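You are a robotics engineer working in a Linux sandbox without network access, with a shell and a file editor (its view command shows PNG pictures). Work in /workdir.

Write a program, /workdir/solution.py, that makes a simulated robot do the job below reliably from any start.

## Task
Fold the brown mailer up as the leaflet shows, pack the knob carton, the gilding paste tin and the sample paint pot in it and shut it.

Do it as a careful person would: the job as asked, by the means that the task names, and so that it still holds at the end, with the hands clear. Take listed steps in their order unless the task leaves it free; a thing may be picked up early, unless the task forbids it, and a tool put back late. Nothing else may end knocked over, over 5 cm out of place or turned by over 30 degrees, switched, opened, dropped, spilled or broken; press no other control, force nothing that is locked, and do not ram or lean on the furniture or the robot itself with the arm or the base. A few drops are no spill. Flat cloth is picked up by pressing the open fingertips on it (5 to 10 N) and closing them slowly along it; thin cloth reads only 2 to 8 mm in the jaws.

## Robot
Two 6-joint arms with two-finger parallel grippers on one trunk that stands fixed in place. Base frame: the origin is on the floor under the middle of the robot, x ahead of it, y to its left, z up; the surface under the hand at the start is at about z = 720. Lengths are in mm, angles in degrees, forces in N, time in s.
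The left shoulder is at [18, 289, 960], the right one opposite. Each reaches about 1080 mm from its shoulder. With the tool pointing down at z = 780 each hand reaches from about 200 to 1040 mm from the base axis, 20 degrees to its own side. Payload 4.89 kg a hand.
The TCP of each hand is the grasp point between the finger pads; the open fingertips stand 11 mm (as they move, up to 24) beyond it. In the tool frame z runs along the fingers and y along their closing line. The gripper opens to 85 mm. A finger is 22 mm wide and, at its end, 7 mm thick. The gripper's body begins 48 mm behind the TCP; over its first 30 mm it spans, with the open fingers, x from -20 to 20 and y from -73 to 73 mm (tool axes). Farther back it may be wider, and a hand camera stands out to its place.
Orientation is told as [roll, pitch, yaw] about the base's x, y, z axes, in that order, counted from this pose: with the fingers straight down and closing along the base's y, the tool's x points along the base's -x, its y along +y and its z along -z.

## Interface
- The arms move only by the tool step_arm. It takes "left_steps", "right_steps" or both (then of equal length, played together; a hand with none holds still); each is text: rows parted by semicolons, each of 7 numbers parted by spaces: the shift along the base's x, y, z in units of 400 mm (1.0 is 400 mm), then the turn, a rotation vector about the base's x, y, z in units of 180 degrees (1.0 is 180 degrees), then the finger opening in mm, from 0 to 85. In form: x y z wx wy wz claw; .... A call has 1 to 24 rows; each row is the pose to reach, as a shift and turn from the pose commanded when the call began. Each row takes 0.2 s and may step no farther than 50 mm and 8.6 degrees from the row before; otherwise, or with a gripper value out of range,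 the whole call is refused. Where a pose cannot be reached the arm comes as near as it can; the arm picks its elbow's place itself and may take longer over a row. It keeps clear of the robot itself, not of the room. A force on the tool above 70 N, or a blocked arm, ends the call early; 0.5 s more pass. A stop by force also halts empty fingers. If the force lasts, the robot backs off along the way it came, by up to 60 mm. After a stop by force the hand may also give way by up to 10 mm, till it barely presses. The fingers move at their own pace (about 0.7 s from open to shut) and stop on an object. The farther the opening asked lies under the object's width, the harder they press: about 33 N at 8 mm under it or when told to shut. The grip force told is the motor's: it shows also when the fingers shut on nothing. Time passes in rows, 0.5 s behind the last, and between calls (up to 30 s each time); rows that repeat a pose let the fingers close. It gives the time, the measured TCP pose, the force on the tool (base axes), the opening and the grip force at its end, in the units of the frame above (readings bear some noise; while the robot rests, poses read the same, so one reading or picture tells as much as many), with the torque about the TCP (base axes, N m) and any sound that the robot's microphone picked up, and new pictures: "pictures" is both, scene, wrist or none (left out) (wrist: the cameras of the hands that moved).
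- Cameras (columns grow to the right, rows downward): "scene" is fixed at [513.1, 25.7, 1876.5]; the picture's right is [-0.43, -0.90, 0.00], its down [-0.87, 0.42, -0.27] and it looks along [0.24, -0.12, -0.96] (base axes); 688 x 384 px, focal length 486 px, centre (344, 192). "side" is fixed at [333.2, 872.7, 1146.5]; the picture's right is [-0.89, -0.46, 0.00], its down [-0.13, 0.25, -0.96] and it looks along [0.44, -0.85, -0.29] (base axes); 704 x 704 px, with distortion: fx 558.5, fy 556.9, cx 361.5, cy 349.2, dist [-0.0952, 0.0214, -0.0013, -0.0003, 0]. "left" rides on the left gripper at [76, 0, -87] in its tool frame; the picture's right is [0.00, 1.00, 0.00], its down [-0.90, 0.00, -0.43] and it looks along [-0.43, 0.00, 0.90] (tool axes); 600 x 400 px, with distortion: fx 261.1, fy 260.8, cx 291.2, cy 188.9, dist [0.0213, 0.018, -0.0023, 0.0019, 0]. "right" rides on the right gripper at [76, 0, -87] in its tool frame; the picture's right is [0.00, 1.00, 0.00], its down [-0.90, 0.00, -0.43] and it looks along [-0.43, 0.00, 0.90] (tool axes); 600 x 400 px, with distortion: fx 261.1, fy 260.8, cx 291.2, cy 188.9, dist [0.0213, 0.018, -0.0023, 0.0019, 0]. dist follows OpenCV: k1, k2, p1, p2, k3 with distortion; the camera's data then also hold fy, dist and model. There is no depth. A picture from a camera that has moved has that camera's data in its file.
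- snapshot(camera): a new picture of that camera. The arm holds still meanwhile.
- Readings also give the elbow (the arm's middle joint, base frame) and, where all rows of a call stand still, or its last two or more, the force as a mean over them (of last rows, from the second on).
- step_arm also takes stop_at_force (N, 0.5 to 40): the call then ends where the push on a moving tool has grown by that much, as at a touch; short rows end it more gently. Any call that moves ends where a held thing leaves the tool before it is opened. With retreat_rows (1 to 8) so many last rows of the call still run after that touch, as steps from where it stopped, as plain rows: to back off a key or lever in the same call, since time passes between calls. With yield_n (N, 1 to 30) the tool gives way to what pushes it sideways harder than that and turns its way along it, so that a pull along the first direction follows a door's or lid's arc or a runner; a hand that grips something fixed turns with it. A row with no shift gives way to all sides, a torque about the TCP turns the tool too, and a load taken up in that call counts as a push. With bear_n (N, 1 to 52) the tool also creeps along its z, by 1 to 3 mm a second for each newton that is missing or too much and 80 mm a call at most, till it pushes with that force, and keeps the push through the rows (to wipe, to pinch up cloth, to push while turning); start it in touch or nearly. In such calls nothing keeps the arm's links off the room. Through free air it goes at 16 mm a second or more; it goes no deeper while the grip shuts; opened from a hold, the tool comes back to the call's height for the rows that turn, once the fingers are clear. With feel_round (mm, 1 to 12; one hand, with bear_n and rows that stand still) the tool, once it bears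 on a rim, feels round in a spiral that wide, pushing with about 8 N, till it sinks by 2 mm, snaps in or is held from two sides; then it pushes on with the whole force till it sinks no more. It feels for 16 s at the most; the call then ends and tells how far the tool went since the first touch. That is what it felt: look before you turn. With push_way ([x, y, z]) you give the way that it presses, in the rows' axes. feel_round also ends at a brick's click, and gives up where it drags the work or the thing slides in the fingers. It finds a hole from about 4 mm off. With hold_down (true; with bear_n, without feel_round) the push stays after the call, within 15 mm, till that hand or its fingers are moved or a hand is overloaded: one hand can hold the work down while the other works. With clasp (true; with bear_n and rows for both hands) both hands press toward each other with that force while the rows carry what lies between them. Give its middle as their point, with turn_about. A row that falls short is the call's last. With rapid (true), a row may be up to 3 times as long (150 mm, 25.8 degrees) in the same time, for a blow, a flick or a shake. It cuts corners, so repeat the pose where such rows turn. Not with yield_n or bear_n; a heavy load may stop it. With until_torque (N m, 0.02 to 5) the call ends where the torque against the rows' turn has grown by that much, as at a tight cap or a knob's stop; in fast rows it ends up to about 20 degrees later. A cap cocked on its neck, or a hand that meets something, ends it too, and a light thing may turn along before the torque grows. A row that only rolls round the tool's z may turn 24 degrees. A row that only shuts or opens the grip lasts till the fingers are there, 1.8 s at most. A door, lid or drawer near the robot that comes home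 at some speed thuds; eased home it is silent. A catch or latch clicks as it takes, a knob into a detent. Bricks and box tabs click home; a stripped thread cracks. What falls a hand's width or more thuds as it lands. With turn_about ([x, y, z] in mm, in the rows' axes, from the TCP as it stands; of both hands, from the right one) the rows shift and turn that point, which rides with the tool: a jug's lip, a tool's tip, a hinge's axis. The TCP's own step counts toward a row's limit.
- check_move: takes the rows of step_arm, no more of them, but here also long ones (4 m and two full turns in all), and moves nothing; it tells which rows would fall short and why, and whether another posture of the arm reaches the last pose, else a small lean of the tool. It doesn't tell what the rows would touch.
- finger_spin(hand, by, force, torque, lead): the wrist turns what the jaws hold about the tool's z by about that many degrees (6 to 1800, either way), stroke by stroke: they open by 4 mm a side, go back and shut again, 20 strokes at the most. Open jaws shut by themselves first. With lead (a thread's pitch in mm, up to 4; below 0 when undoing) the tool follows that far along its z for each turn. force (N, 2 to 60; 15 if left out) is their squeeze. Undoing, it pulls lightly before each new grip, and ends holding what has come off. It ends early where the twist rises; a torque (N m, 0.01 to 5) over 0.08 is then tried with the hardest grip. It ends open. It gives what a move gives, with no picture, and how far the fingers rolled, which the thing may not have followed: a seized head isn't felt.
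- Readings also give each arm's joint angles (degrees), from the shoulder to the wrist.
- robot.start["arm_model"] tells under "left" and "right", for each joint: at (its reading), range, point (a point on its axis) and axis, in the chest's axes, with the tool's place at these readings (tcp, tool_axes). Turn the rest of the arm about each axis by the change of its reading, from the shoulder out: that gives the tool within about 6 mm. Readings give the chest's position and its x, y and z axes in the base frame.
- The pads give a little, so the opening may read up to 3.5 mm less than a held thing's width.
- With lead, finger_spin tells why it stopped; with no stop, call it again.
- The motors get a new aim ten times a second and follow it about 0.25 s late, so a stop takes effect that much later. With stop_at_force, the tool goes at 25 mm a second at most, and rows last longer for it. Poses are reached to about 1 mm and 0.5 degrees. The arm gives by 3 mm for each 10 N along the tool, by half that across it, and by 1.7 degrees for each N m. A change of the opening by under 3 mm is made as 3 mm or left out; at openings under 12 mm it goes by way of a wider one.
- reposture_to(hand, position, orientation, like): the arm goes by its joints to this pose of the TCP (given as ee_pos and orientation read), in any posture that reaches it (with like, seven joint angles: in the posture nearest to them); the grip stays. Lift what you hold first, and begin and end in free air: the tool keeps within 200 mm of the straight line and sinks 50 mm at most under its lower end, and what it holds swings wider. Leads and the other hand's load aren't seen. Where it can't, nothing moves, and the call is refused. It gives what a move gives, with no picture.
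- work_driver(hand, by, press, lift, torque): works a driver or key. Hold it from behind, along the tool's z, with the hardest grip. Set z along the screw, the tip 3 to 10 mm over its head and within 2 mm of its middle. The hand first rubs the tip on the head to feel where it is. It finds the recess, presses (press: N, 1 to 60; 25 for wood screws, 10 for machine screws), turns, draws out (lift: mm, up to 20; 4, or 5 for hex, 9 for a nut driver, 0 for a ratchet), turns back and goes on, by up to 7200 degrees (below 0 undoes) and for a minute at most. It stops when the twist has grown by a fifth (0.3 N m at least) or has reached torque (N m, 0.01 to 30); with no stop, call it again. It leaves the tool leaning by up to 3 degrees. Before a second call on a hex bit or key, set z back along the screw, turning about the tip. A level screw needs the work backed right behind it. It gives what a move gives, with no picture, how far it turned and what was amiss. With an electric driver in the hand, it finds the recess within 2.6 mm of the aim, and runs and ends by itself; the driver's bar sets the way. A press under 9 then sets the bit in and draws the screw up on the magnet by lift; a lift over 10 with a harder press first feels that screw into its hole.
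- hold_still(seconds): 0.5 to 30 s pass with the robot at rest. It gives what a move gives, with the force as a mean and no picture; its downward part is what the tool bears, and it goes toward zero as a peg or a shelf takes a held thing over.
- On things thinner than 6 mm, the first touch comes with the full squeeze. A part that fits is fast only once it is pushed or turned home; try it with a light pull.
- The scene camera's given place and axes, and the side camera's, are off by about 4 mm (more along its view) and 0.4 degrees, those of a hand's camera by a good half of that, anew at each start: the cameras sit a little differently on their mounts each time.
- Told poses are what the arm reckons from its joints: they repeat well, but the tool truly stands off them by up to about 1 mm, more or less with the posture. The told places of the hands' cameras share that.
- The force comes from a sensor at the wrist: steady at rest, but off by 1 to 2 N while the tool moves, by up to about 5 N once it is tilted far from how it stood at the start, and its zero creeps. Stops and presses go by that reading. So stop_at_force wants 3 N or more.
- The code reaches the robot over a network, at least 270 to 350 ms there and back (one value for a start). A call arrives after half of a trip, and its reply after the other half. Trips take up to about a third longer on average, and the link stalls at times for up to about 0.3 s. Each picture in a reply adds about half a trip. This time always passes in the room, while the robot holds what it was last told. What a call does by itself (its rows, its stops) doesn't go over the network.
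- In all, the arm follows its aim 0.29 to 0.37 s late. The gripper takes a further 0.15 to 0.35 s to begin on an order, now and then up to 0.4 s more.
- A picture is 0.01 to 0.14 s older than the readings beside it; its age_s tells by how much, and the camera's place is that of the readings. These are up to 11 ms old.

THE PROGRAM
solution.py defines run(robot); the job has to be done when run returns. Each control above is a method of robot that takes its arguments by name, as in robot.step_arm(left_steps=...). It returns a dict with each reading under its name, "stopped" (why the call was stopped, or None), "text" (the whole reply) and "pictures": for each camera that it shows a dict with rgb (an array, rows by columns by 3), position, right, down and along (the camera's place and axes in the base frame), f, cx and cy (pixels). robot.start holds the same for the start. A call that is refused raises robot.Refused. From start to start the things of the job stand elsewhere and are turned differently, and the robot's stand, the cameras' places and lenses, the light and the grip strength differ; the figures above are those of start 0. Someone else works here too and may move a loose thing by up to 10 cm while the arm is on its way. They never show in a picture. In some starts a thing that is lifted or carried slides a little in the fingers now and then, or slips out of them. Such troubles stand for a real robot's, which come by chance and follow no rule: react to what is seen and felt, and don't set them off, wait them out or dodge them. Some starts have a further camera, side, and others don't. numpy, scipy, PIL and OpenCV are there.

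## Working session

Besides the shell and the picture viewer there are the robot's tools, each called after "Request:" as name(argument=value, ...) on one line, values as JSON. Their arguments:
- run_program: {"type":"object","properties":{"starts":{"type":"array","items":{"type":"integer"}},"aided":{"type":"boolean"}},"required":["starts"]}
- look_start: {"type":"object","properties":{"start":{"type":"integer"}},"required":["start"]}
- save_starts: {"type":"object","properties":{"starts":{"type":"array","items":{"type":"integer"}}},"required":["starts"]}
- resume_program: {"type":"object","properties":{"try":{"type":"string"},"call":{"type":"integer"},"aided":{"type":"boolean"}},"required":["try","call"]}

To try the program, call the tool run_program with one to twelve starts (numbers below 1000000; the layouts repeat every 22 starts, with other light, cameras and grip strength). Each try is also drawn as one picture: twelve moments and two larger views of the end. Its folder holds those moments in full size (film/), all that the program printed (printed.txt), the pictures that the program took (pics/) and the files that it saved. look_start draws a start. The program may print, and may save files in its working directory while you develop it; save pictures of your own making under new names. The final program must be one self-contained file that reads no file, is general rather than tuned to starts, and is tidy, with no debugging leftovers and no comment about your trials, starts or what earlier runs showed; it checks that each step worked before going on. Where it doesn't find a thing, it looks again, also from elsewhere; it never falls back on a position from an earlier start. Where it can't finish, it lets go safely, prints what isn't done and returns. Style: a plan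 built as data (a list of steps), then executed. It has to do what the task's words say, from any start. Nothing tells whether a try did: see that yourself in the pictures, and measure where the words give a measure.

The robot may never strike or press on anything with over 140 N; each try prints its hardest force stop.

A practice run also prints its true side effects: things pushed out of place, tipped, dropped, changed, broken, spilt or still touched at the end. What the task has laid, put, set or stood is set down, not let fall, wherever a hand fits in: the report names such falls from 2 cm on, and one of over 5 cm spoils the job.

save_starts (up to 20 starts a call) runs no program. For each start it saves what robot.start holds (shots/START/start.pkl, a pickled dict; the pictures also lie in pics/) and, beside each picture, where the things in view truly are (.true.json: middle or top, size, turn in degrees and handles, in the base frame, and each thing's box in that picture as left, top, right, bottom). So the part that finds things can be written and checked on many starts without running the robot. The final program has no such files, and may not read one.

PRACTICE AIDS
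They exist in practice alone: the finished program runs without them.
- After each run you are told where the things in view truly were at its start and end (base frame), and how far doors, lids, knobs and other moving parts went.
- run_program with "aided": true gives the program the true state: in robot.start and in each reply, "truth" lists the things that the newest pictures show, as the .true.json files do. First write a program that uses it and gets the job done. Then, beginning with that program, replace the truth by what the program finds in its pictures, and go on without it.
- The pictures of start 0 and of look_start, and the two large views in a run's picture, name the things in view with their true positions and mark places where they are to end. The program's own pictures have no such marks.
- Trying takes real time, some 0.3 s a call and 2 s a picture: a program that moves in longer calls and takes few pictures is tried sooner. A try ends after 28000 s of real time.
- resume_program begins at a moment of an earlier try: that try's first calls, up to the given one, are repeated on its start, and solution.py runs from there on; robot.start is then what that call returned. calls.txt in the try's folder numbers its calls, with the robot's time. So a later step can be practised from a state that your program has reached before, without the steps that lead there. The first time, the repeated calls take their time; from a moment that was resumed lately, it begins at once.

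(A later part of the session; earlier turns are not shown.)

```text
truly, at the end (base frame, mm): brown mailer middle [553.0, -6.0, 721.0], turned -87.0 degrees; knob carton middle [541.0, 24.0, 737.0], turned 93.0 degrees; brown mailer inside top [557.0, -6.0, 723.0], turned -87.0 degrees; gilding paste tin middle [578.0, -33.0, 733.0], turned 92.0 degrees; sample paint pot middle [529.0, -40.0, 740.0], turned 85.0 degrees; brown mailer left wall top middle [548.0, 84.0, 780.0], turned to 89.8 degrees (shut 90.0, open 0.0); brown mailer right wall top middle [557.0, -97.0, 779.0], turned to 91.6 degrees (shut 90.0, open 0.0); brown mailer left outer wall middle [548.0, 87.0, 751.0], turned to 89.5 degrees (shut 90.0, open 0.0); brown mailer left front ear middle [516.0, 82.0, 749.0], turned to 89.5 degrees (shut 90.0, open 0.0); brown mailer left inner wall middle [548.0, 80.0, 751.0], turned to 89.5 degrees (shut 90.0, open 0.0); brown mailer right front ear middle [525.0, -98.0, 749.0], turned to 89.5 degrees (shut 90.0, open 0.0); brown mailer right outer wall middle [557.0, -100.0, 751.0], turned to 89.5 degrees (shut 90.0, open 0.0); brown mailer left lid wing middle [550.0, 71.0, 756.0], turned to 103.3 degrees (shut 90.0, open 0.0); brown mailer left back ear middle [579.0, 85.0, 749.0], turned to 89.5 degrees (shut 90.0, open 0.0); brown mailer right inner wall middle [557.0, -93.0, 751.0], turned to 87.7 degrees (shut 90.0, open 0.0); brown mailer right lid wing middle [557.0, -85.0, 756.0], turned to 98.5 degrees (shut 90.0, open 0.0)
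truly, parts that move: brown mailer left wall top turns from 90 (shut) to 0 (open) degrees: 0 at the start, -1.4 to 91.1 on the way, 89.8 at the end; brown mailer left outer wall turns from 90 (shut) to 0 (open) degrees: -0 at the start, -0 to 93.2 on the way, 89.5 at the end; brown mailer left inner wall turns from 90 (shut) to 0 (open) degrees: 0 at the start, 0 to 110.2 on the way, 89.5 at the end; brown mailer left front ear turns from 90 (shut) to 0 (open) degrees: -0 at the start, -0 to 164.8 on the way, 89.5 at the end; brown mailer left back ear turns from 90 (shut) to 0 (open) degrees: 0 at the start, -1.2 to 162.8 on the way, 89.5 at the end; brown mailer front wall turns from 90 (shut) to 0 (open) degrees: 0 at the start, 0 to 132.6 on the way, 89.3 at the end; brown mailer back wall turns from 90 (shut) to 0 (open) degrees: -0 at the start, -0 to 92.4 on the way, 90.9 at the end; brown mailer left lid wing turns from 90 (shut) to 0 (open) degrees: 0 at the start, -3 to 172 on the way, 103.3 at the end
lay the blank square
fold the front wall up
start the back wall's crease
fold the back wall up
fold the right ears in
fold the left ears in
raise the right flap
raise the left flap
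roll the left wall in
roll the right wall in
pack the knob carton
  setback: the load slipped out of the fingers
  check failed: the knob carton is not in the tray
pack the knob carton
pack the gilding paste tin
pack the sample paint pot
  setback: the load slipped out of the fingers
  check failed: the sample paint pot is not in the tray
pack the sample paint pot
fold the lid's wings and tuck
shut the lid
The mailer is folded, packed and shut.
sim 798 real 1134 calls 309

start 125: the program ran to its end; ended at 755 s after 276 calls; force stops 0; side effects: none; picture: runs/069_start125/film.png
truly, at the start (base frame, mm): brown mailer middle [709.0, -88.0, 721.0], turned -81.0 degrees; knob carton middle [822.0, -470.0, 743.0], turned 57.0 degrees; brown mailer inside top [713.0, -87.0, 723.0], turned -81.0 degrees; gilding paste tin middle [750.0, -424.0, 739.0], turned 57.0 degrees; sample paint pot middle [679.0, -377.0, 745.0], turned 57.0 degrees; brown mailer left front ear middle [608.0, 13.0, 721.0], turned to -0.0 degrees (shut 90.0, open 0.0); order board middle [750.0, -424.0, 724.0], turned 57.0 degrees; brown mailer left inner wall middle [681.0, 97.0, 721.0], turned to 0.0 degrees (shut 90.0, open 0.0); brown mailer left wall top middle [685.0, 65.0, 721.0], turned to 0.0 degrees (shut 90.0, open 0.0); brown mailer left outer wall middle [690.0, 33.0, 721.0], turned to -0.0 degrees (shut 90.0, open 0.0); brown mailer front wall middle [624.0, -101.0, 721.0], turned to 0.0 degrees (shut 90.0, open 0.0); brown mailer left back ear middle [775.0, 38.0, 721.0], turned to 0.0 degrees (shut 90.0, open 0.0); brown mailer right inner wall middle [737.0, -272.0, 721.0], turned to 0.0 degrees (shut 90.0, open 0.0); brown mailer right front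 ear middle [643.0, -214.0, 721.0], turned to -0.0 degrees (shut 90.0, open 0.0); brown mailer right wall top middle [732.0, -241.0, 721.0], turned to 0.0 degrees (shut 90.0, open 0.0); brown mailer back wall middle [793.0, -75.0, 721.0], turned to -0.0 degrees (shut 90.0, open 0.0)
truly, at the end (base frame, mm): brown mailer middle [569.0, -6.0, 721.0], turned -89.0 degrees; knob carton middle [560.0, 26.0, 737.0], turned 91.0 degrees; brown mailer inside top [573.0, -6.0, 723.0], turned -89.0 degrees; gilding paste tin middle [594.0, -33.0, 733.0], turned 91.0 degrees; sample paint pot middle [546.0, -39.0, 740.0], turned 57.0 degrees; brown mailer left wall top middle [567.0, 84.0, 780.0], turned to 87.3 degrees (shut 90.0, open 0.0); brown mailer right wall top middle [571.0, -96.0, 779.0], turned to 92.2 degrees (shut 90.0, open 0.0); brown mailer left outer wall middle [567.0, 87.0, 751.0], turned to 89.5 degrees (shut 90.0, open 0.0); brown mailer left front ear middle [535.0, 83.0, 749.0], turned to 89.5 degrees (shut 90.0, open 0.0); brown mailer right front ear middle [539.0, -97.0, 749.0], turned to 89.5 degrees (shut 90.0, open 0.0); brown mailer right outer wall middle [571.0, -100.0, 751.0], turned to 89.5 degrees (shut 90.0, open 0.0); brown mailer left inner wall middle [567.0, 80.0, 751.0], turned to 91.9 degrees (shut 90.0, open 0.0); brown mailer left lid wing middle [568.0, 71.0, 756.0], turned to 103.3 degrees (shut 90.0, open 0.0); brown mailer right inner wall middle [571.0, -92.0, 751.0], turned to 87.1 degrees (shut 90.0, open 0.0); brown mailer left back ear middle [598.0, 85.0, 749.0], turned to 89.5 degrees (shut 90.0, open 0.0); brown mailer right lid wing middle [571.0, -84.0, 756.0], turned to 102.0 degrees (shut 90.0, open 0.0)
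truly, parts that move: brown mailer left front ear turns from 90 (shut) to 0 (open) degrees: -0 at the start, -0 to 164.9 on the way, 89.5 at the end; brown mailer left inner wall turns from 90 (shut) to 0 (open) degrees: 0 at the start, 0 to 111.1 on the way, 91.9 at the end; brown mailer left wall top turns from 90 (shut) to 0 (open) degrees: 0 at the start, -0.9 to 89.5 on the way, 87.3 at the end; brown mailer left outer wall turns from 90 (shut) to 0 (open) degrees: -0 at the start, -0.1 to 92.4 on the way, 89.5 at the end; brown mailer front wall turns from 90 (shut) to 0 (open) degrees: 0 at the start, 0 to 132.8 on the way, 89.3 at the end; brown mailer left back ear turns from 90 (shut) to 0 (open) degrees: 0 at the start, -1.2 to 163.1 on the way, 89.5 at the end; brown mailer right inner wall turns from 90 (shut) to 0 (open) degrees: 0 at the start, 0 to 110.5 on the way, 87.1 at the end; brown mailer right front ear turns from 90 (shut) to 0 (open) degrees: -0 at the start, -0 to 163.3 on the way, 89.5 at the end
lay the blank square
fold the front wall up
start the back wall's crease
fold the back wall up
fold the right ears in
fold the left ears in
raise the right flap
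raise the left flap
roll the left wall in
roll the right wall in
pack the knob carton
pack the gilding paste tin
pack the sample paint pot
fold the lid's wings and tuck
shut the lid
The mailer is folded, packed and shut.
sim 755 real 1104 calls 276

start 126: the program ran to its end; ended at 789 s after 293 calls; force stops 0; side effects: none; picture: runs/069_start126/film.png
truly, at the start (base frame, mm): brown mailer middle [752.0, -119.0, 722.0], turned -140.0 degrees; knob carton middle [691.0, -425.0, 743.0], turned -100.0 degrees; brown mailer inside top [755.0, -122.0, 723.0], turned -140.0 degrees; gilding paste tin middle [775.0, -439.0, 739.0], turned -100.0 degrees; sample paint pot middle [859.0, -453.0, 745.0], turned -100.0 degrees; brown mailer front wall middle [698.0, -53.0, 722.0], turned to -0.0 degrees (shut 90.0, open 0.0); brown mailer right front ear middle [610.0, -127.0, 722.0], turned to -0.0 degrees (shut 90.0, open 0.0); brown mailer left front ear middle [787.0, 19.0, 722.0], turned to -0.0 degrees (shut 90.0, open 0.0); brown mailer right inner wall middle [608.0, -237.0, 722.0], turned to 0.0 degrees (shut 90.0, open 0.0); brown mailer right outer wall middle [658.0, -197.0, 722.0], turned to -0.1 degrees (shut 90.0, open 0.0); brown mailer right wall top middle [633.0, -217.0, 722.0], turned to 0.0 degrees (shut 90.0, open 0.0); brown mailer left outer wall middle [847.0, -41.0, 722.0], turned to -0.1 degrees (shut 90.0, open 0.0); brown mailer left wall top middle [871.0, -20.0, 722.0], turned to 0.0 degrees (shut 90.0, open 0.0); brown mailer right back ear middle [717.0, -257.0, 722.0], turned to -0.0 degrees (shut 90.0, open 0.0); order board middle [775.0, -439.0, 724.0], turned -100.0 degrees; brown mailer back wall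 middle [807.0, -185.0, 722.0], turned to 0.1 degrees (shut 90.0, open 0.0)
truly, at the end (base frame, mm): brown mailer middle [540.0, -3.0, 721.0], turned -91.0 degrees; knob carton middle [532.0, 30.0, 737.0], turned -91.0 degrees; brown mailer inside top [544.0, -3.0, 723.0], turned -91.0 degrees; gilding paste tin middle [564.0, -31.0, 733.0], turned -92.0 degrees; sample paint pot middle [514.0, -34.0, 740.0], turned -101.0 degrees; brown mailer left wall top middle [542.0, 87.0, 780.0], turned to 87.3 degrees (shut 90.0, open 0.0); brown mailer right wall top middle [538.0, -93.0, 779.0], turned to 92.1 degrees (shut 90.0, open 0.0); brown mailer left outer wall middle [542.0, 90.0, 751.0], turned to 89.5 degrees (shut 90.0, open 0.0); brown mailer left front ear middle [510.0, 88.0, 749.0], turned to 89.5 degrees (shut 90.0, open 0.0); brown mailer left inner wall middle [542.0, 83.0, 751.0], turned to 92.0 degrees (shut 90.0, open 0.0); brown mailer right outer wall middle [538.0, -97.0, 751.0], turned to 89.5 degrees (shut 90.0, open 0.0); brown mailer right front ear middle [506.0, -93.0, 749.0], turned to 89.5 degrees (shut 90.0, open 0.0); brown mailer left lid wing middle [542.0, 74.0, 756.0], turned to 103.3 degrees (shut 90.0, open 0.0); brown mailer left back ear middle [573.0, 86.0, 749.0], turned to 89.5 degrees (shut 90.0, open 0.0); brown mailer right inner wall middle [538.0, -90.0, 751.0], turned to 87.1 degrees (shut 90.0, open 0.0); brown mailer right lid wing middle [539.0, -81.0, 756.0], turned to 101.8 degrees (shut 90.0, open 0.0)
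truly, parts that move: brown mailer front wall turns from 90 (shut) to 0 (open) degrees: -0 at the start, -0 to 132.4 on the way, 89.3 at the end; brown mailer right front ear turns from 90 (shut) to 0 (open) degrees: -0 at the start, -0 to 163.3 on the way, 89.5 at the end; brown mailer left front ear turns from 90 (shut) to 0 (open) degrees: -0 at the start, -0 to 164.8 on the way, 89.5 at the end; brown mailer right inner wall turns from 90 (shut) to 0 (open) degrees: 0 at the start, 0 to 108.1 on the way, 87.1 at the end; brown mailer right outer wall turns from 90 (shut) to 0 (open) degrees: -0.1 at the start, -0.1 to 92.3 on the way, 89.5 at the end; brown mailer right wall top turns from 90 (shut) to 0 (open) degrees: 0 at the start, -1.4 to 93.9 on the way, 92.1 at the end; brown mailer left outer wall turns from 90 (shut) to 0 (open) degrees: -0.1 at the start, -0.1 to 92.2 on the way, 89.5 at the end; brown mailer left wall top turns from 90 (shut) to 0 (open) degrees: 0 at the start, -0.3 to 88.5 on the way, 87.3 at the end
lay the blank square
fold the front wall up
start the back wall's crease
fold the back wall up
fold the right ears in
fold the left ears in
raise the right flap
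raise the left flap
roll the left wall in
roll the right wall in
pack the knob carton
pack the gilding paste tin
pack the sample paint pot
fold the lid's wings and tuck
shut the lid
The mailer is folded, packed and shut.
sim 789 real 1573 calls 293

start 127: the program ran to its end; ended at 876 s after 318 calls; force stops 0; side effects: none; picture: runs/069_start127/film.png
truly, at the start (base frame, mm): brown mailer middle [704.0, -192.0, 721.0], turned -4.0 degrees; knob carton middle [735.0, -437.0, 743.0], turned -180.0 degrees; brown mailer inside top [705.0, -188.0, 723.0], turned -4.0 degrees; gilding paste tin middle [736.0, -522.0, 739.0], turned -180.0 degrees; sample paint pot middle [736.0, -607.0, 745.0], turned -180.0 degrees; brown mailer left back ear middle [595.0, -100.0, 721.0], turned to 0.0 degrees (shut 90.0, open 0.0); brown mailer left lid wing middle [612.0, -15.0, 721.0], turned to 0.0 degrees (shut 90.0, open 0.0); brown mailer left wall top middle [550.0, -182.0, 721.0], turned to 0.0 degrees (shut 90.0, open 0.0); brown mailer left inner wall middle [518.0, -180.0, 721.0], turned to 0.0 degrees (shut 90.0, open 0.0); brown mailer left outer wall middle [582.0, -184.0, 721.0], turned to -0.0 degrees (shut 90.0, open 0.0); brown mailer back wall middle [710.0, -106.0, 721.0], turned to -0.0 degrees (shut 90.0, open 0.0); brown mailer lid middle [715.0, -22.0, 721.0], turned to -0.0 degrees (shut 90.0, open 0.0); brown mailer left front ear middle [585.0, -269.0, 721.0], turned to -0.0 degrees (shut 90.0, open 0.0); brown mailer tuck flap middle [720.0, 58.0, 721.0], turned to -0.0 degrees (shut 90.0, open 0.0); brown mailer front wall middle [699.0, -277.0, 721.0], turned to 0.0 degrees (shut 90.0, open 0.0); order board middle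 [736.0, -522.0, 724.0], turned -180.0 degrees
truly, at the end (base frame, mm): brown mailer middle [559.0, -9.0, 721.0], turned -89.0 degrees; knob carton middle [550.0, 23.0, 737.0], turned 91.0 degrees; brown mailer inside top [563.0, -9.0, 723.0], turned -89.0 degrees; gilding paste tin middle [585.0, -35.0, 733.0], turned 92.0 degrees; sample paint pot middle [537.0, -41.0, 740.0], turned -180.0 degrees; brown mailer left back ear middle [588.0, 82.0, 749.0], turned to 89.5 degrees (shut 90.0, open 0.0); brown mailer left wall top middle [557.0, 81.0, 780.0], turned to 89.2 degrees (shut 90.0, open 0.0); brown mailer left outer wall middle [557.0, 84.0, 751.0], turned to 89.5 degrees (shut 90.0, open 0.0); brown mailer left inner wall middle [557.0, 77.0, 751.0], turned to 90.0 degrees (shut 90.0, open 0.0); brown mailer right wall top middle [561.0, -99.0, 779.0], turned to 92.1 degrees (shut 90.0, open 0.0); brown mailer left lid wing middle [558.0, 68.0, 756.0], turned to 103.2 degrees (shut 90.0, open 0.0); brown mailer left front ear middle [525.0, 80.0, 749.0], turned to 89.5 degrees (shut 90.0, open 0.0); brown mailer right outer wall middle [561.0, -103.0, 751.0], turned to 89.5 degrees (shut 90.0, open 0.0); brown mailer right front ear middle [529.0, -100.0, 749.0], turned to 89.5 degrees (shut 90.0, open 0.0); brown mailer right inner wall middle [561.0, -96.0, 751.0], turned to 87.2 degrees (shut 90.0, open 0.0); brown mailer right lid wing middle [561.0, -87.0, 756.0], turned to 101.8 degrees (shut 90.0, open 0.0)
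truly, parts that move: brown mailer left back ear turns from 90 (shut) to 0 (open) degrees: 0 at the start, -1.2 to 163.2 on the way, 89.5 at the end; brown mailer left lid wing turns from 90 (shut) to 0 (open) degrees: 0 at the start, -3.1 to 172 on the way, 103.2 at the end; brown mailer left wall top turns from 90 (shut) to 0 (open) degrees: 0 at the start, -1.5 to 91 on the way, 89.2 at the end; brown mailer left inner wall turns from 90 (shut) to 0 (open) degrees: 0 at the start, 0 to 110.6 on the way, 90 at the end; brown mailer left outer wall turns from 90 (shut) to 0 (open) degrees: -0 at the start, -0.1 to 93.3 on the way, 89.5 at the end; brown mailer back wall turns from 90 (shut) to 0 (open) degrees: -0 at the start, -0 to 92.4 on the way, 90.9 at the end; brown mailer lid turns from 90 (shut) to 0 (open) degrees: -0 at the start, -2.7 to 91.5 on the way, 91.5 at the end; brown mailer left front ear turns from 90 (shut) to 0 (open) degrees: -0 at the start, -0 to 163.5 on the way, 89.5 at the end
lay the blank square
fold the front wall up
start the back wall's crease
fold the back wall up
fold the right ears in
fold the left ears in
raise the right flap
raise the left flap
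roll the left wall in
roll the right wall in
pack the knob carton
pack the gilding paste tin
pack the sample paint pot
fold the lid's wings and tuck
shut the lid
  check failed: a hand was stopped: stopped in row 11 (left hand): the arm was blocked (forearm on something outside); the commanded pose is now the measured one
shut the lid
  check failed: a hand was stopped: stopped in row 11 (left hand): the arm was blocked (forearm on something outside); the commanded pose is now the measured one
shut the lid
  check failed: a hand was stopped: stopped in row 11 (left hand): the arm was blocked (forearm on something outside); the commanded pose is now the measured one
shut the lid
  check failed: a hand was stopped: stopped in row 11 (left hand): the arm was blocked (forearm on something outside); the commanded pose is now the measured one
Giving up (4 tries did not do it). Not done: shut the lid.
  while letting go: a hand was stopped: stopped in row 3 (left hand): the arm was blocked; the commanded pose is now the measured one
sim 876 real 1275 calls 318

start 128: the program ran to its end; ended at 770 s after 277 calls; force stops 0; side effects: none; picture: runs/069_start128/film.png
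truly, at the start (base frame, mm): brown mailer middle [720.0, -116.0, 721.0], turned -105.0 degrees; knob carton middle [666.0, -515.0, 743.0], turned -108.0 degrees; brown mailer inside top [724.0, -117.0, 723.0], turned -105.0 degrees; gilding paste tin middle [747.0, -541.0, 739.0], turned -108.0 degrees; sample paint pot middle [827.0, -567.0, 745.0], turned -108.0 degrees; brown mailer front wall middle [638.0, -94.0, 721.0], turned to 0.0 degrees (shut 90.0, open 0.0); brown mailer left front ear middle [669.0, 17.0, 721.0], turned to -0.0 degrees (shut 90.0, open 0.0); brown mailer right front ear middle [609.0, -205.0, 721.0], turned to -0.0 degrees (shut 90.0, open 0.0); brown mailer left outer wall middle [752.0, 2.0, 721.0], turned to -0.0 degrees (shut 90.0, open 0.0); brown mailer left wall top middle [761.0, 34.0, 721.0], turned to 0.0 degrees (shut 90.0, open 0.0); brown mailer right outer wall middle [688.0, -234.0, 721.0], turned to -0.0 degrees (shut 90.0, open 0.0); brown mailer left inner wall middle [769.0, 64.0, 721.0], turned to 0.0 degrees (shut 90.0, open 0.0); brown mailer right wall top middle [680.0, -265.0, 721.0], turned to 0.0 degrees (shut 90.0, open 0.0); brown mailer back wall middle [803.0, -138.0, 721.0], turned to -0.0 degrees (shut 90.0, open 0.0); brown mailer left back ear middle [832.0, -27.0, 721.0], turned to 0.0 degrees (shut 90.0, open 0.0); brown mailer right inner wall middle [672.0, -296.0, 721.0], turned to 0.0 degrees (shut 90.0, open 0.0)
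truly, at the end (base frame, mm): brown mailer middle [542.0, 5.0, 721.0], turned -89.0 degrees; knob carton middle [532.0, 37.0, 737.0], turned -88.0 degrees; brown mailer inside top [546.0, 5.0, 723.0], turned -89.0 degrees; gilding paste tin middle [565.0, -20.0, 733.0], turned -88.0 degrees; sample paint pot middle [518.0, -26.0, 740.0], turned -108.0 degrees; brown mailer left wall top middle [539.0, 95.0, 780.0], turned to 89.5 degrees (shut 90.0, open 0.0); brown mailer right wall top middle [544.0, -85.0, 779.0], turned to 92.0 degrees (shut 90.0, open 0.0); brown mailer left outer wall middle [539.0, 99.0, 751.0], turned to 89.5 degrees (shut 90.0, open 0.0); brown mailer left front ear middle [507.0, 95.0, 749.0], turned to 89.5 degrees (shut 90.0, open 0.0); brown mailer right outer wall middle [544.0, -88.0, 751.0], turned to 89.5 degrees (shut 90.0, open 0.0); brown mailer right front ear middle [512.0, -86.0, 749.0], turned to 89.5 degrees (shut 90.0, open 0.0); brown mailer left inner wall middle [539.0, 92.0, 751.0], turned to 89.8 degrees (shut 90.0, open 0.0); brown mailer right inner wall middle [544.0, -81.0, 751.0], turned to 87.3 degrees (shut 90.0, open 0.0); brown mailer left lid wing middle [540.0, 82.0, 756.0], turned to 103.3 degrees (shut 90.0, open 0.0); brown mailer left back ear middle [570.0, 96.0, 749.0], turned to 89.5 degrees (shut 90.0, open 0.0); brown mailer right lid wing middle [544.0, -72.0, 756.0], turned to 101.8 degrees (shut 90.0, open 0.0)
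truly, parts that move: brown mailer front wall turns from 90 (shut) to 0 (open) degrees: 0 at the start, 0 to 133.5 on the way, 89.3 at the end; brown mailer left front ear turns from 90 (shut) to 0 (open) degrees: -0 at the start, -0 to 164.9 on the way, 89.5 at the end; brown mailer right front ear turns from 90 (shut) to 0 (open) degrees: -0 at the start, -0 to 164.7 on the way, 89.5 at the end; brown mailer left outer wall turns from 90 (shut) to 0 (open) degrees: -0 at the start, -0.1 to 93.3 on the way, 89.5 at the end; brown mailer left wall top turns from 90 (shut) to 0 (open) degrees: 0 at the start, -1.8 to 91.5 on the way, 89.5 at the end; brown mailer right outer wall turns from 90 (shut) to 0 (open) degrees: -0 at the start, -0 to 92.6 on the way, 89.5 at the end; brown mailer left inner wall turns from 90 (shut) to 0 (open) degrees: 0 at the start, 0 to 110.1 on the way, 89.8 at the end; brown mailer right wall top turns from 90 (shut) to 0 (open) degrees: 0 at the start, -1.2 to 94 on the way, 92 at the end
lay the blank square
fold the front wall up
start the back wall's crease
fold the back wall up
fold the right ears in
fold the left ears in
raise the right flap
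raise the left flap
roll the left wall in
roll the right wall in
pack the knob carton
pack the gilding paste tin
pack the sample paint pot
fold the lid's wings and tuck
shut the lid
The mailer is folded, packed and shut.
sim 770 real 1162 calls 277

start 129: the program ran to its end; ended at 757 s after 284 calls; force stops 0; side effects: none; picture: runs/069_start129/film.png
truly, at the start (base frame, mm): brown mailer middle [726.0, -104.0, 721.0], turned -112.0 degrees; knob carton middle [662.0, -494.0, 743.0], turned -62.0 degrees; brown mailer inside top [730.0, -105.0, 723.0], turned -112.0 degrees; gilding paste tin middle [737.0, -454.0, 739.0], turned -62.0 degrees; sample paint pot middle [813.0, -414.0, 745.0], turned -62.0 degrees; brown mailer front wall middle [647.0, -72.0, 721.0], turned to 0.0 degrees (shut 90.0, open 0.0); brown mailer left front ear middle [691.0, 34.0, 721.0], turned to -0.0 degrees (shut 90.0, open 0.0); brown mailer right front ear middle [605.0, -179.0, 721.0], turned to -0.0 degrees (shut 90.0, open 0.0); brown mailer left outer wall middle [772.0, 10.0, 721.0], turned to -0.0 degrees (shut 90.0, open 0.0); brown mailer left wall top middle [784.0, 40.0, 721.0], turned to 0.0 degrees (shut 90.0, open 0.0); order board middle [737.0, -454.0, 724.0], turned -62.0 degrees; brown mailer right outer wall middle [680.0, -217.0, 721.0], turned to -0.0 degrees (shut 90.0, open 0.0); brown mailer left inner wall middle [795.0, 70.0, 721.0], turned to 0.0 degrees (shut 90.0, open 0.0); brown mailer right wall top middle [668.0, -247.0, 721.0], turned to 0.0 degrees (shut 90.0, open 0.0); brown mailer back wall middle [805.0, -136.0, 721.0], turned to -0.0 degrees (shut 90.0, open 0.0); brown mailer right inner wall middle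 [656.0, -277.0, 721.0], turned to 0.0 degrees (shut 90.0, open 0.0)
truly, at the end (base frame, mm): brown mailer middle [544.0, 3.0, 721.0], turned -89.0 degrees; knob carton middle [533.0, 36.0, 737.0], turned -88.0 degrees; brown mailer inside top [548.0, 3.0, 723.0], turned -89.0 degrees; gilding paste tin middle [568.0, -23.0, 733.0], turned -89.0 degrees; sample paint pot middle [520.0, -27.0, 740.0], turned -63.0 degrees; brown mailer left wall top middle [542.0, 93.0, 780.0], turned to 89.5 degrees (shut 90.0, open 0.0); brown mailer right wall top middle [546.0, -87.0, 780.0], turned to 90.3 degrees (shut 90.0, open 0.0); brown mailer left outer wall middle [542.0, 97.0, 751.0], turned to 89.5 degrees (shut 90.0, open 0.0); brown mailer left front ear middle [510.0, 92.0, 749.0], turned to 89.5 degrees (shut 90.0, open 0.0); brown mailer right outer wall middle [546.0, -90.0, 751.0], turned to 89.5 degrees (shut 90.0, open 0.0); brown mailer right front ear middle [514.0, -88.0, 749.0], turned to 89.5 degrees (shut 90.0, open 0.0); brown mailer left inner wall middle [542.0, 89.0, 751.0], turned to 89.8 degrees (shut 90.0, open 0.0); brown mailer right inner wall middle [546.0, -83.0, 751.0], turned to 89.0 degrees (shut 90.0, open 0.0); brown mailer left lid wing middle [543.0, 80.0, 756.0], turned to 103.2 degrees (shut 90.0, open 0.0); brown mailer left back ear middle [573.0, 94.0, 749.0], turned to 89.5 degrees (shut 90.0, open 0.0); brown mailer right lid wing middle [546.0, -75.0, 756.0], turned to 101.8 degrees (shut 90.0, open 0.0)
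truly, parts that move: brown mailer front wall turns from 90 (shut) to 0 (open) degrees: 0 at the start, 0 to 133.3 on the way, 89.3 at the end; brown mailer left front ear turns from 90 (shut) to 0 (open) degrees: -0 at the start, -0 to 164.5 on the way, 89.5 at the end; brown mailer right front ear turns from 90 (shut) to 0 (open) degrees: -0 at the start, -0 to 165.7 on the way, 89.5 at the end; brown mailer left outer wall turns from 90 (shut) to 0 (open) degrees: -0 at the start, -0.1 to 96 on the way, 89.5 at the end; brown mailer left wall top turns from 90 (shut) to 0 (open) degrees: 0 at the start, -3.6 to 91.4 on the way, 89.5 at the end; brown mailer right outer wall turns from 90 (shut) to 0 (open) degrees: -0 at the start, -0 to 94.2 on the way, 89.5 at the end; brown mailer left inner wall turns from 90 (shut) to 0 (open) degrees: 0 at the start, 0 to 110.3 on the way, 89.8 at the end; brown mailer right wall top turns from 90 (shut) to 0 (open) degrees: 0 at the start, -1.8 to 91.3 on the way, 90.3 at the end
lay the blank square
fold the front wall up
start the back wall's crease
fold the back wall up
fold the right ears in
fold the left ears in
raise the right flap
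raise the left flap
roll the left wall in
roll the right wall in
pack the knob carton
pack the gilding paste tin
pack the sample paint pot
fold the lid's wings and tuck
shut the lid
The mailer is folded, packed and shut.
sim 756 real 1119 calls 284

start 130: the program ran to its end; ended at 690 s after 289 calls; force stops 0; side effects: none; picture: runs/069_start130/film.png
truly, at the start (base frame, mm): brown mailer middle [760.0, -118.0, 721.0], turned -158.0 degrees; knob carton middle [660.0, -438.0, 743.0], turned -113.0 degrees; brown mailer inside top [762.0, -122.0, 723.0], turned -158.0 degrees; gilding paste tin middle [738.0, -471.0, 739.0], turned -113.0 degrees; sample paint pot middle [816.0, -504.0, 745.0], turned -113.0 degrees; brown mailer front wall middle [729.0, -39.0, 721.0], turned to 0.0 degrees (shut 90.0, open 0.0); brown mailer right front ear middle [622.0, -83.0, 721.0], turned to -0.0 degrees (shut 90.0, open 0.0); brown mailer left front ear middle [836.0, 2.0, 721.0], turned to -0.0 degrees (shut 90.0, open 0.0); brown mailer right outer wall middle [646.0, -164.0, 721.0], turned to -0.0 degrees (shut 90.0, open 0.0); brown mailer right wall top middle [616.0, -176.0, 721.0], turned to 0.0 degrees (shut 90.0, open 0.0); brown mailer left outer wall middle [874.0, -73.0, 721.0], turned to -0.0 degrees (shut 90.0, open 0.0); brown mailer right inner wall middle [587.0, -187.0, 721.0], turned to 0.0 degrees (shut 90.0, open 0.0); brown mailer left wall top middle [904.0, -61.0, 721.0], turned to 0.0 degrees (shut 90.0, open 0.0); brown mailer left inner wall middle [934.0, -50.0, 721.0], turned to 0.0 degrees (shut 90.0, open 0.0); brown mailer back wall middle [792.0, -198.0, 721.0], turned to -0.0 degrees (shut 90.0, open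 0.0); brown mailer right back ear middle [684.0, -239.0, 721.0], turned to 0.0 degrees (shut 90.0, open 0.0)
truly, at the end (base frame, mm): brown mailer middle [527.0, -17.0, 721.0], turned -90.0 degrees; knob carton middle [517.0, 15.0, 737.0], turned -90.0 degrees; brown mailer inside top [531.0, -17.0, 723.0], turned -90.0 degrees; gilding paste tin middle [560.0, -264.0, 730.0], turned -104.0 degrees; sample paint pot middle [816.0, -504.0, 745.0], turned -113.0 degrees; brown mailer right lid wing middle [584.0, -120.0, 835.0], turned to -0.2 degrees (shut 90.0, open 0.0); brown mailer left lid wing middle [583.0, 87.0, 835.0], turned to -1.3 degrees (shut 90.0, open 0.0); brown mailer right wall top middle [528.0, -107.0, 779.0], turned to 92.7 degrees (shut 90.0, open 0.0); brown mailer right outer wall middle [528.0, -110.0, 751.0], turned to 89.5 degrees (shut 90.0, open 0.0); brown mailer tuck flap middle [584.0, -17.0, 915.0], turned to -0.0 degrees (shut 90.0, open 0.0); brown mailer right front ear middle [496.0, -107.0, 749.0], turned to 89.5 degrees (shut 90.0, open 0.0); brown mailer left wall top middle [526.0, 73.0, 780.0], turned to 89.1 degrees (shut 90.0, open 0.0); brown mailer right inner wall middle [528.0, -103.0, 751.0], turned to 86.5 degrees (shut 90.0, open 0.0); brown mailer right back ear middle [559.0, -107.0, 749.0], turned to 89.5 degrees (shut 90.0, open 0.0); brown mailer left outer wall middle [526.0, 77.0, 751.0], turned to 89.5 degrees (shut 90.0, open 0.0); brown mailer left front ear middle [495.0, 73.0, 749.0], turned to 89.5 degrees (shut 90.0, open 0.0)
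truly, parts that move: brown mailer front wall turns from 90 (shut) to 0 (open) degrees: 0 at the start, 0 to 131.5 on the way, 90.3 at the end; brown mailer right front ear turns from 90 (shut) to 0 (open) degrees: -0 at the start, -0 to 163.2 on the way, 89.5 at the end; brown mailer left front ear turns from 90 (shut) to 0 (open) degrees: -0 at the start, -0 to 163.2 on the way, 89.5 at the end; brown mailer right outer wall turns from 90 (shut) to 0 (open) degrees: -0 at the start, -0 to 90.5 on the way, 89.5 at the end; brown mailer right wall top turns from 90 (shut) to 0 (open) degrees: 0 at the start, -0.1 to 97.7 on the way, 92.7 at the end; brown mailer left outer wall turns from 90 (shut) to 0 (open) degrees: -0 at the start, -0.1 to 93.9 on the way, 89.5 at the end; brown mailer right inner wall turns from 90 (shut) to 0 (open) degrees: 0 at the start, 0 to 108.2 on the way, 86.5 at the end; brown mailer left wall top turns from 90 (shut) to 0 (open) degrees: 0 at the start, -1.3 to 90.9 on the way, 89.1 at the end
lay the blank square
fold the front wall up
start the back wall's crease
fold the back wall up
fold the right ears in
fold the left ears in
raise the right flap
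raise the left flap
roll the left wall in
roll the right wall in
pack the knob carton
pack the gilding paste tin
  setback: the load slipped out of the fingers
  check failed: the gilding paste tin is not in the tray
pack the gilding paste tin
  setback: the gilding paste tin is not to be seen
  check failed: the gilding paste tin is not in the tray
pack the gilding paste tin
  setback: the gilding paste tin is not to be seen
  check failed: the gilding paste tin is not in the tray
pack the gilding paste tin
  setback: the gilding paste tin is not to be seen
  check failed: the gilding paste tin is not in the tray
Giving up (4 tries did not do it). Not done: pack the gilding paste tin; pack the sample paint pot; fold the lid's wings and tuck; shut the lid.
sim 690 real 941 calls 289

start 131: the program ran to its end; ended at 975 s after 366 calls; force stops 0; side effects: none; picture: runs/069_start131/film.png
truly, at the start (base frame, mm): brown mailer middle [765.0, -80.0, 721.0], turned -143.0 degrees; knob carton middle [721.0, -390.0, 743.0], turned -144.0 degrees; brown mailer inside top [768.0, -83.0, 723.0], turned -143.0 degrees; gilding paste tin middle [771.0, -459.0, 739.0], turned -144.0 degrees; sample paint pot middle [821.0, -528.0, 745.0], turned -144.0 degrees; brown mailer right front ear middle [623.0, -81.0, 721.0], turned to -0.0 degrees (shut 90.0, open 0.0); brown mailer front wall middle [715.0, -12.0, 721.0], turned to 0.0 degrees (shut 90.0, open 0.0); order board middle [771.0, -459.0, 724.0], turned -144.0 degrees; brown mailer right outer wall middle [667.0, -153.0, 721.0], turned to -0.0 degrees (shut 90.0, open 0.0); brown mailer right wall top middle [641.0, -172.0, 721.0], turned to 0.0 degrees (shut 90.0, open 0.0);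 brown mailer right inner wall middle [615.0, -191.0, 721.0], turned to 0.0 degrees (shut 90.0, open 0.0); brown mailer left front ear middle [808.0, 56.0, 721.0], turned to -0.0 degrees (shut 90.0, open 0.0); brown mailer right back ear middle [723.0, -216.0, 721.0], turned to 0.0 degrees (shut 90.0, open 0.0)
truly, at the end (base frame, mm): brown mailer middle [527.0, 8.0, 721.0], turned -90.0 degrees; knob carton middle [518.0, 43.0, 737.0], turned -89.0 degrees; brown mailer inside top [531.0, 8.0, 723.0], turned -90.0 degrees; gilding paste tin middle [552.0, -17.0, 733.0], turned -88.0 degrees; sample paint pot middle [504.0, -22.0, 740.0], turned -144.0 degrees; brown mailer left wall top middle [527.0, 98.0, 780.0], turned to 90.4 degrees (shut 90.0, open 0.0); brown mailer right wall top middle [528.0, -82.0, 779.0], turned to 91.7 degrees (shut 90.0, open 0.0); brown mailer left outer wall middle [527.0, 102.0, 751.0], turned to 89.5 degrees (shut 90.0, open 0.0); brown mailer left front ear middle [495.0, 98.0, 749.0], turned to 89.5 degrees (shut 90.0, open 0.0); brown mailer right outer wall middle [528.0, -85.0, 751.0], turned to 89.5 degrees (shut 90.0, open 0.0); brown mailer right front ear middle [496.0, -82.0, 749.0], turned to 89.5 degrees (shut 90.0, open 0.0); brown mailer left inner wall middle [527.0, 95.0, 751.0], turned to 88.9 degrees (shut 90.0, open 0.0); brown mailer right inner wall middle [528.0, -78.0, 751.0], turned to 87.6 degrees (shut 90.0, open 0.0); brown mailer left back ear middle [558.0, 99.0, 749.0], turned to 89.5 degrees (shut 90.0, open 0.0); brown mailer left lid wing middle [528.0, 85.0, 756.0], turned to 103.2 degrees (shut 90.0, open 0.0); brown mailer right lid wing middle [528.0, -69.0, 756.0], turned to 101.7 degrees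 (shut 90.0, open 0.0)
truly, parts that move: brown mailer right front ear turns from 90 (shut) to 0 (open) degrees: -0 at the start, -0 to 165.2 on the way, 89.5 at the end; brown mailer front wall turns from 90 (shut) to 0 (open) degrees: 0 at the start, 0 to 132.1 on the way, 89.3 at the end; brown mailer right outer wall turns from 90 (shut) to 0 (open) degrees: -0 at the start, -0 to 93.6 on the way, 89.5 at the end; brown mailer right wall top turns from 90 (shut) to 0 (open) degrees: 0 at the start, -1.5 to 98.3 on the way, 91.7 at the end; brown mailer right inner wall turns from 90 (shut) to 0 (open) degrees: 0 at the start, 0 to 109.1 on the way, 87.6 at the end; brown mailer left front ear turns from 90 (shut) to 0 (open) degrees: -0 at the start, -0 to 162.5 on the way, 89.5 at the end; brown mailer right back ear turns from 90 (shut) to 0 (open) degrees: 0 at the start, -0.2 to 162.3 on the way, 89.5 at the end; brown mailer back wall turns from 90 (shut) to 0 (open) degrees: -0 at the start, -0 to 92.4 on the way, 90.9 at the end
lay the blank square
fold the front wall up
start the back wall's crease
fold the back wall up
fold the right ears in
fold the left ears in
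raise the right flap
raise the left flap
roll the left wall in
  check failed: not folded far enough: left outer wall, front wall, back wall
roll the left wall in
  check failed: not folded far enough: left outer wall, front wall, back wall
roll the left wall in
  check failed: not folded far enough: left outer wall, front wall, back wall
roll the left wall in
roll the right wall in
pack the knob carton
pack the gilding paste tin
pack the sample paint pot
fold the lid's wings and tuck
shut the lid
The mailer is folded, packed and shut.
sim 975 real 1803 calls 366

start 132: the program ran to its end; ended at 809 s after 308 calls; force stops 0; side effects: none; picture: runs/069_start132/film.png
truly, at the start (base frame, mm): brown mailer middle [739.0, -103.0, 721.0], turned -107.0 degrees; knob carton middle [803.0, -414.0, 743.0], turned 97.0 degrees; brown mailer inside top [743.0, -104.0, 723.0], turned -107.0 degrees; gilding paste tin middle [719.0, -425.0, 739.0], turned 97.0 degrees; sample paint pot middle [635.0, -436.0, 745.0], turned 97.0 degrees; brown mailer left front ear middle [693.0, 32.0, 721.0], turned to -0.0 degrees (shut 90.0, open 0.0); brown mailer front wall middle [658.0, -78.0, 721.0], turned to 0.0 degrees (shut 90.0, open 0.0); brown mailer left outer wall middle [776.0, 14.0, 721.0], turned to -0.0 degrees (shut 90.0, open 0.0); brown mailer left wall top middle [785.0, 45.0, 721.0], turned to 0.0 degrees (shut 90.0, open 0.0); brown mailer left inner wall middle [795.0, 75.0, 721.0], turned to 0.0 degrees (shut 90.0, open 0.0); brown mailer right front ear middle [624.0, -187.0, 721.0], turned to -0.0 degrees (shut 90.0, open 0.0); brown mailer left back ear middle [854.0, -19.0, 721.0], turned to 0.0 degrees (shut 90.0, open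 0.0); brown mailer back wall middle [821.0, -129.0, 721.0], turned to -0.0 degrees (shut 90.0, open 0.0); brown mailer right outer wall middle [702.0, -220.0, 721.0], turned to -0.0 degrees (shut 90.0, open 0.0); brown mailer right wall top middle [692.0, -251.0, 721.0], turned to 0.0 degrees (shut 90.0, open 0.0); order board middle [719.0, -425.0, 724.0], turned 97.0 degrees
truly, at the end (base frame, mm): brown mailer middle [567.0, 78.0, 721.0], turned -97.0 degrees; knob carton middle [559.0, 111.0, 737.0], turned 85.0 degrees; brown mailer inside top [571.0, 78.0, 723.0], turned -97.0 degrees; gilding paste tin middle [585.0, 46.0, 733.0], turned 85.0 degrees; sample paint pot middle [539.0, 50.0, 740.0], turned 99.0 degrees; brown mailer left wall top middle [578.0, 168.0, 780.0], turned to 87.2 degrees (shut 90.0, open 0.0); brown mailer right wall top middle [556.0, -11.0, 779.0], turned to 91.7 degrees (shut 90.0, open 0.0); brown mailer left outer wall middle [578.0, 171.0, 751.0], turned to 89.5 degrees (shut 90.0, open 0.0); brown mailer left front ear middle [546.0, 172.0, 749.0], turned to 89.5 degrees (shut 90.0, open 0.0); brown mailer right outer wall middle [555.0, -15.0, 751.0], turned to 89.5 degrees (shut 90.0, open 0.0); brown mailer right front ear middle [524.0, -7.0, 749.0], turned to 89.5 degrees (shut 90.0, open 0.0); brown mailer left inner wall middle [577.0, 164.0, 751.0], turned to 92.1 degrees (shut 90.0, open 0.0); brown mailer left lid wing middle [577.0, 155.0, 756.0], turned to 103.3 degrees (shut 90.0, open 0.0); brown mailer left back ear middle [608.0, 164.0, 749.0], turned to 89.5 degrees (shut 90.0, open 0.0); brown mailer right inner wall middle [556.0, -7.0, 751.0], turned to 87.6 degrees (shut 90.0, open 0.0); brown mailer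 right lid wing middle [558.0, 1.0, 756.0], turned to 101.9 degrees (shut 90.0, open 0.0)
truly, parts that move: brown mailer left front ear turns from 90 (shut) to 0 (open) degrees: -0 at the start, -0 to 163.3 on the way, 89.5 at the end; brown mailer front wall turns from 90 (shut) to 0 (open) degrees: 0 at the start, 0 to 132.2 on the way, 89.3 at the end; brown mailer left outer wall turns from 90 (shut) to 0 (open) degrees: -0 at the start, -0 to 94.5 on the way, 89.5 at the end; brown mailer left wall top turns from 90 (shut) to 0 (open) degrees: 0 at the start, -2 to 89 on the way, 87.2 at the end; brown mailer left inner wall turns from 90 (shut) to 0 (open) degrees: 0 at the start, 0 to 111 on the way, 92.1 at the end; brown mailer right front ear turns from 90 (shut) to 0 (open) degrees: -0 at the start, -0 to 163.3 on the way, 89.5 at the end; brown mailer left back ear turns from 90 (shut) to 0 (open) degrees: 0 at the start, -1.4 to 163.7 on the way, 89.5 at the end; brown mailer back wall turns from 90 (shut) to 0 (open) degrees: -0 at the start, -0 to 92.4 on the way, 90.9 at the end
lay the blank square
fold the front wall up
start the back wall's crease
fold the back wall up
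fold the right ears in
fold the left ears in
raise the right flap
raise the left flap
roll the left wall in
roll the right wall in
pack the knob carton
pack the gilding paste tin
pack the sample paint pot
  setback: there is no room for the sample paint pot
  check failed: the sample paint pot is not in the tray
pack the sample paint pot
fold the lid's wings and tuck
shut the lid
The mailer is folded, packed and shut.
sim 809 real 1238 calls 308

start 133: the program ran to its end; ended at 797 s after 293 calls; force stops 0; side effects: none; picture: runs/069_start133/film.png
truly, at the start (base frame, mm): brown mailer middle [780.0, -71.0, 722.0], turned -138.0 degrees; knob carton middle [723.0, -374.0, 743.0], turned -173.0 degrees; brown mailer inside top [783.0, -74.0, 723.0], turned -138.0 degrees; gilding paste tin middle [732.0, -458.0, 739.0], turned -173.0 degrees; sample paint pot middle [742.0, -543.0, 745.0], turned -173.0 degrees; brown mailer front wall middle [723.0, -8.0, 722.0], turned to 0.1 degrees (shut 90.0, open 0.0); brown mailer right front ear middle [639.0, -85.0, 722.0], turned to -0.0 degrees (shut 90.0, open 0.0); brown mailer left front ear middle [809.0, 69.0, 722.0], turned to 0.0 degrees (shut 90.0, open 0.0); brown mailer right outer wall middle [690.0, -153.0, 722.0], turned to 0.0 degrees (shut 90.0, open 0.0); order board middle [732.0, -458.0, 724.0], turned -173.0 degrees; brown mailer right wall top middle [666.0, -175.0, 722.0], turned to 0.0 degrees (shut 90.0, open 0.0); brown mailer right inner wall middle [642.0, -196.0, 722.0], turned to -0.0 degrees (shut 90.0, open 0.0); brown mailer left outer wall middle [871.0, 11.0, 721.0], turned to -0.0 degrees (shut 90.0, open 0.0); brown mailer left wall top middle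 [895.0, 33.0, 721.0], turned to 0.0 degrees (shut 90.0, open 0.0); brown mailer back wall middle [838.0, -134.0, 722.0], turned to 0.3 degrees (shut 90.0, open 0.0); brown mailer right back ear middle [752.0, -210.0, 722.0], turned to -0.0 degrees (shut 90.0, open 0.0)
truly, at the end (base frame, mm): brown mailer middle [540.0, 0.0, 721.0], turned -88.0 degrees; knob carton middle [531.0, 33.0, 737.0], turned 92.0 degrees; brown mailer inside top [544.0, 0.0, 723.0], turned -88.0 degrees; gilding paste tin middle [566.0, -27.0, 733.0], turned 92.0 degrees; sample paint pot middle [516.0, -32.0, 740.0], turned -173.0 degrees; brown mailer left wall top middle [537.0, 90.0, 780.0], turned to 85.7 degrees (shut 90.0, open 0.0); brown mailer right wall top middle [542.0, -90.0, 779.0], turned to 91.9 degrees (shut 90.0, open 0.0); brown mailer left outer wall middle [537.0, 94.0, 751.0], turned to 89.5 degrees (shut 90.0, open 0.0); brown mailer left front ear middle [505.0, 89.0, 749.0], turned to 89.5 degrees (shut 90.0, open 0.0); brown mailer right outer wall middle [542.0, -93.0, 751.0], turned to 89.5 degrees (shut 90.0, open 0.0); brown mailer right front ear middle [510.0, -91.0, 749.0], turned to 89.5 degrees (shut 90.0, open 0.0); brown mailer left inner wall middle [537.0, 86.0, 752.0], turned to 93.6 degrees (shut 90.0, open 0.0); brown mailer right inner wall middle [542.0, -86.0, 751.0], turned to 87.3 degrees (shut 90.0, open 0.0); brown mailer left lid wing middle [538.0, 77.0, 756.0], turned to 103.3 degrees (shut 90.0, open 0.0); brown mailer left back ear middle [568.0, 91.0, 749.0], turned to 89.5 degrees (shut 90.0, open 0.0); brown mailer right lid wing middle [543.0, -80.0, 756.0], turned to 95.9 degrees (shut 90.0, open 0.0)
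truly, parts that move: brown mailer front wall turns from 90 (shut) to 0 (open) degrees: 0.1 at the start, -0 to 133.5 on the way, 89.3 at the end; brown mailer right front ear turns from 90 (shut) to 0 (open) degrees: -0 at the start, -0 to 165.1 on the way, 89.5 at the end; brown mailer left front ear turns from 90 (shut) to 0 (open) degrees: 0 at the start, 0 to 164.6 on the way, 89.5 at the end; brown mailer right outer wall turns from 90 (shut) to 0 (open) degrees: 0 at the start, 0 to 92 on the way, 89.5 at the end; brown mailer right wall top turns from 90 (shut) to 0 (open) degrees: 0 at the start, 0 to 93.9 on the way, 91.9 at the end; brown mailer right inner wall turns from 90 (shut) to 0 (open) degrees: -0 at the start, -0 to 109.1 on the way, 87.3 at the end; brown mailer left outer wall turns from 90 (shut) to 0 (open) degrees: -0 at the start, -0.1 to 93.9 on the way, 89.5 at the end; brown mailer left wall top turns from 90 (shut) to 0 (open) degrees: 0 at the start, -2 to 87.6 on the way, 85.7 at the end
lay the blank square
fold the front wall up
start the back wall's crease
fold the back wall up
fold the right ears in
fold the left ears in
raise the right flap
raise the left flap
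roll the left wall in
roll the right wall in
pack the knob carton
pack the gilding paste tin
pack the sample paint pot
fold the lid's wings and tuck
shut the lid
The mailer is folded, packed and shut.
sim 797 real 1509 calls 293
```

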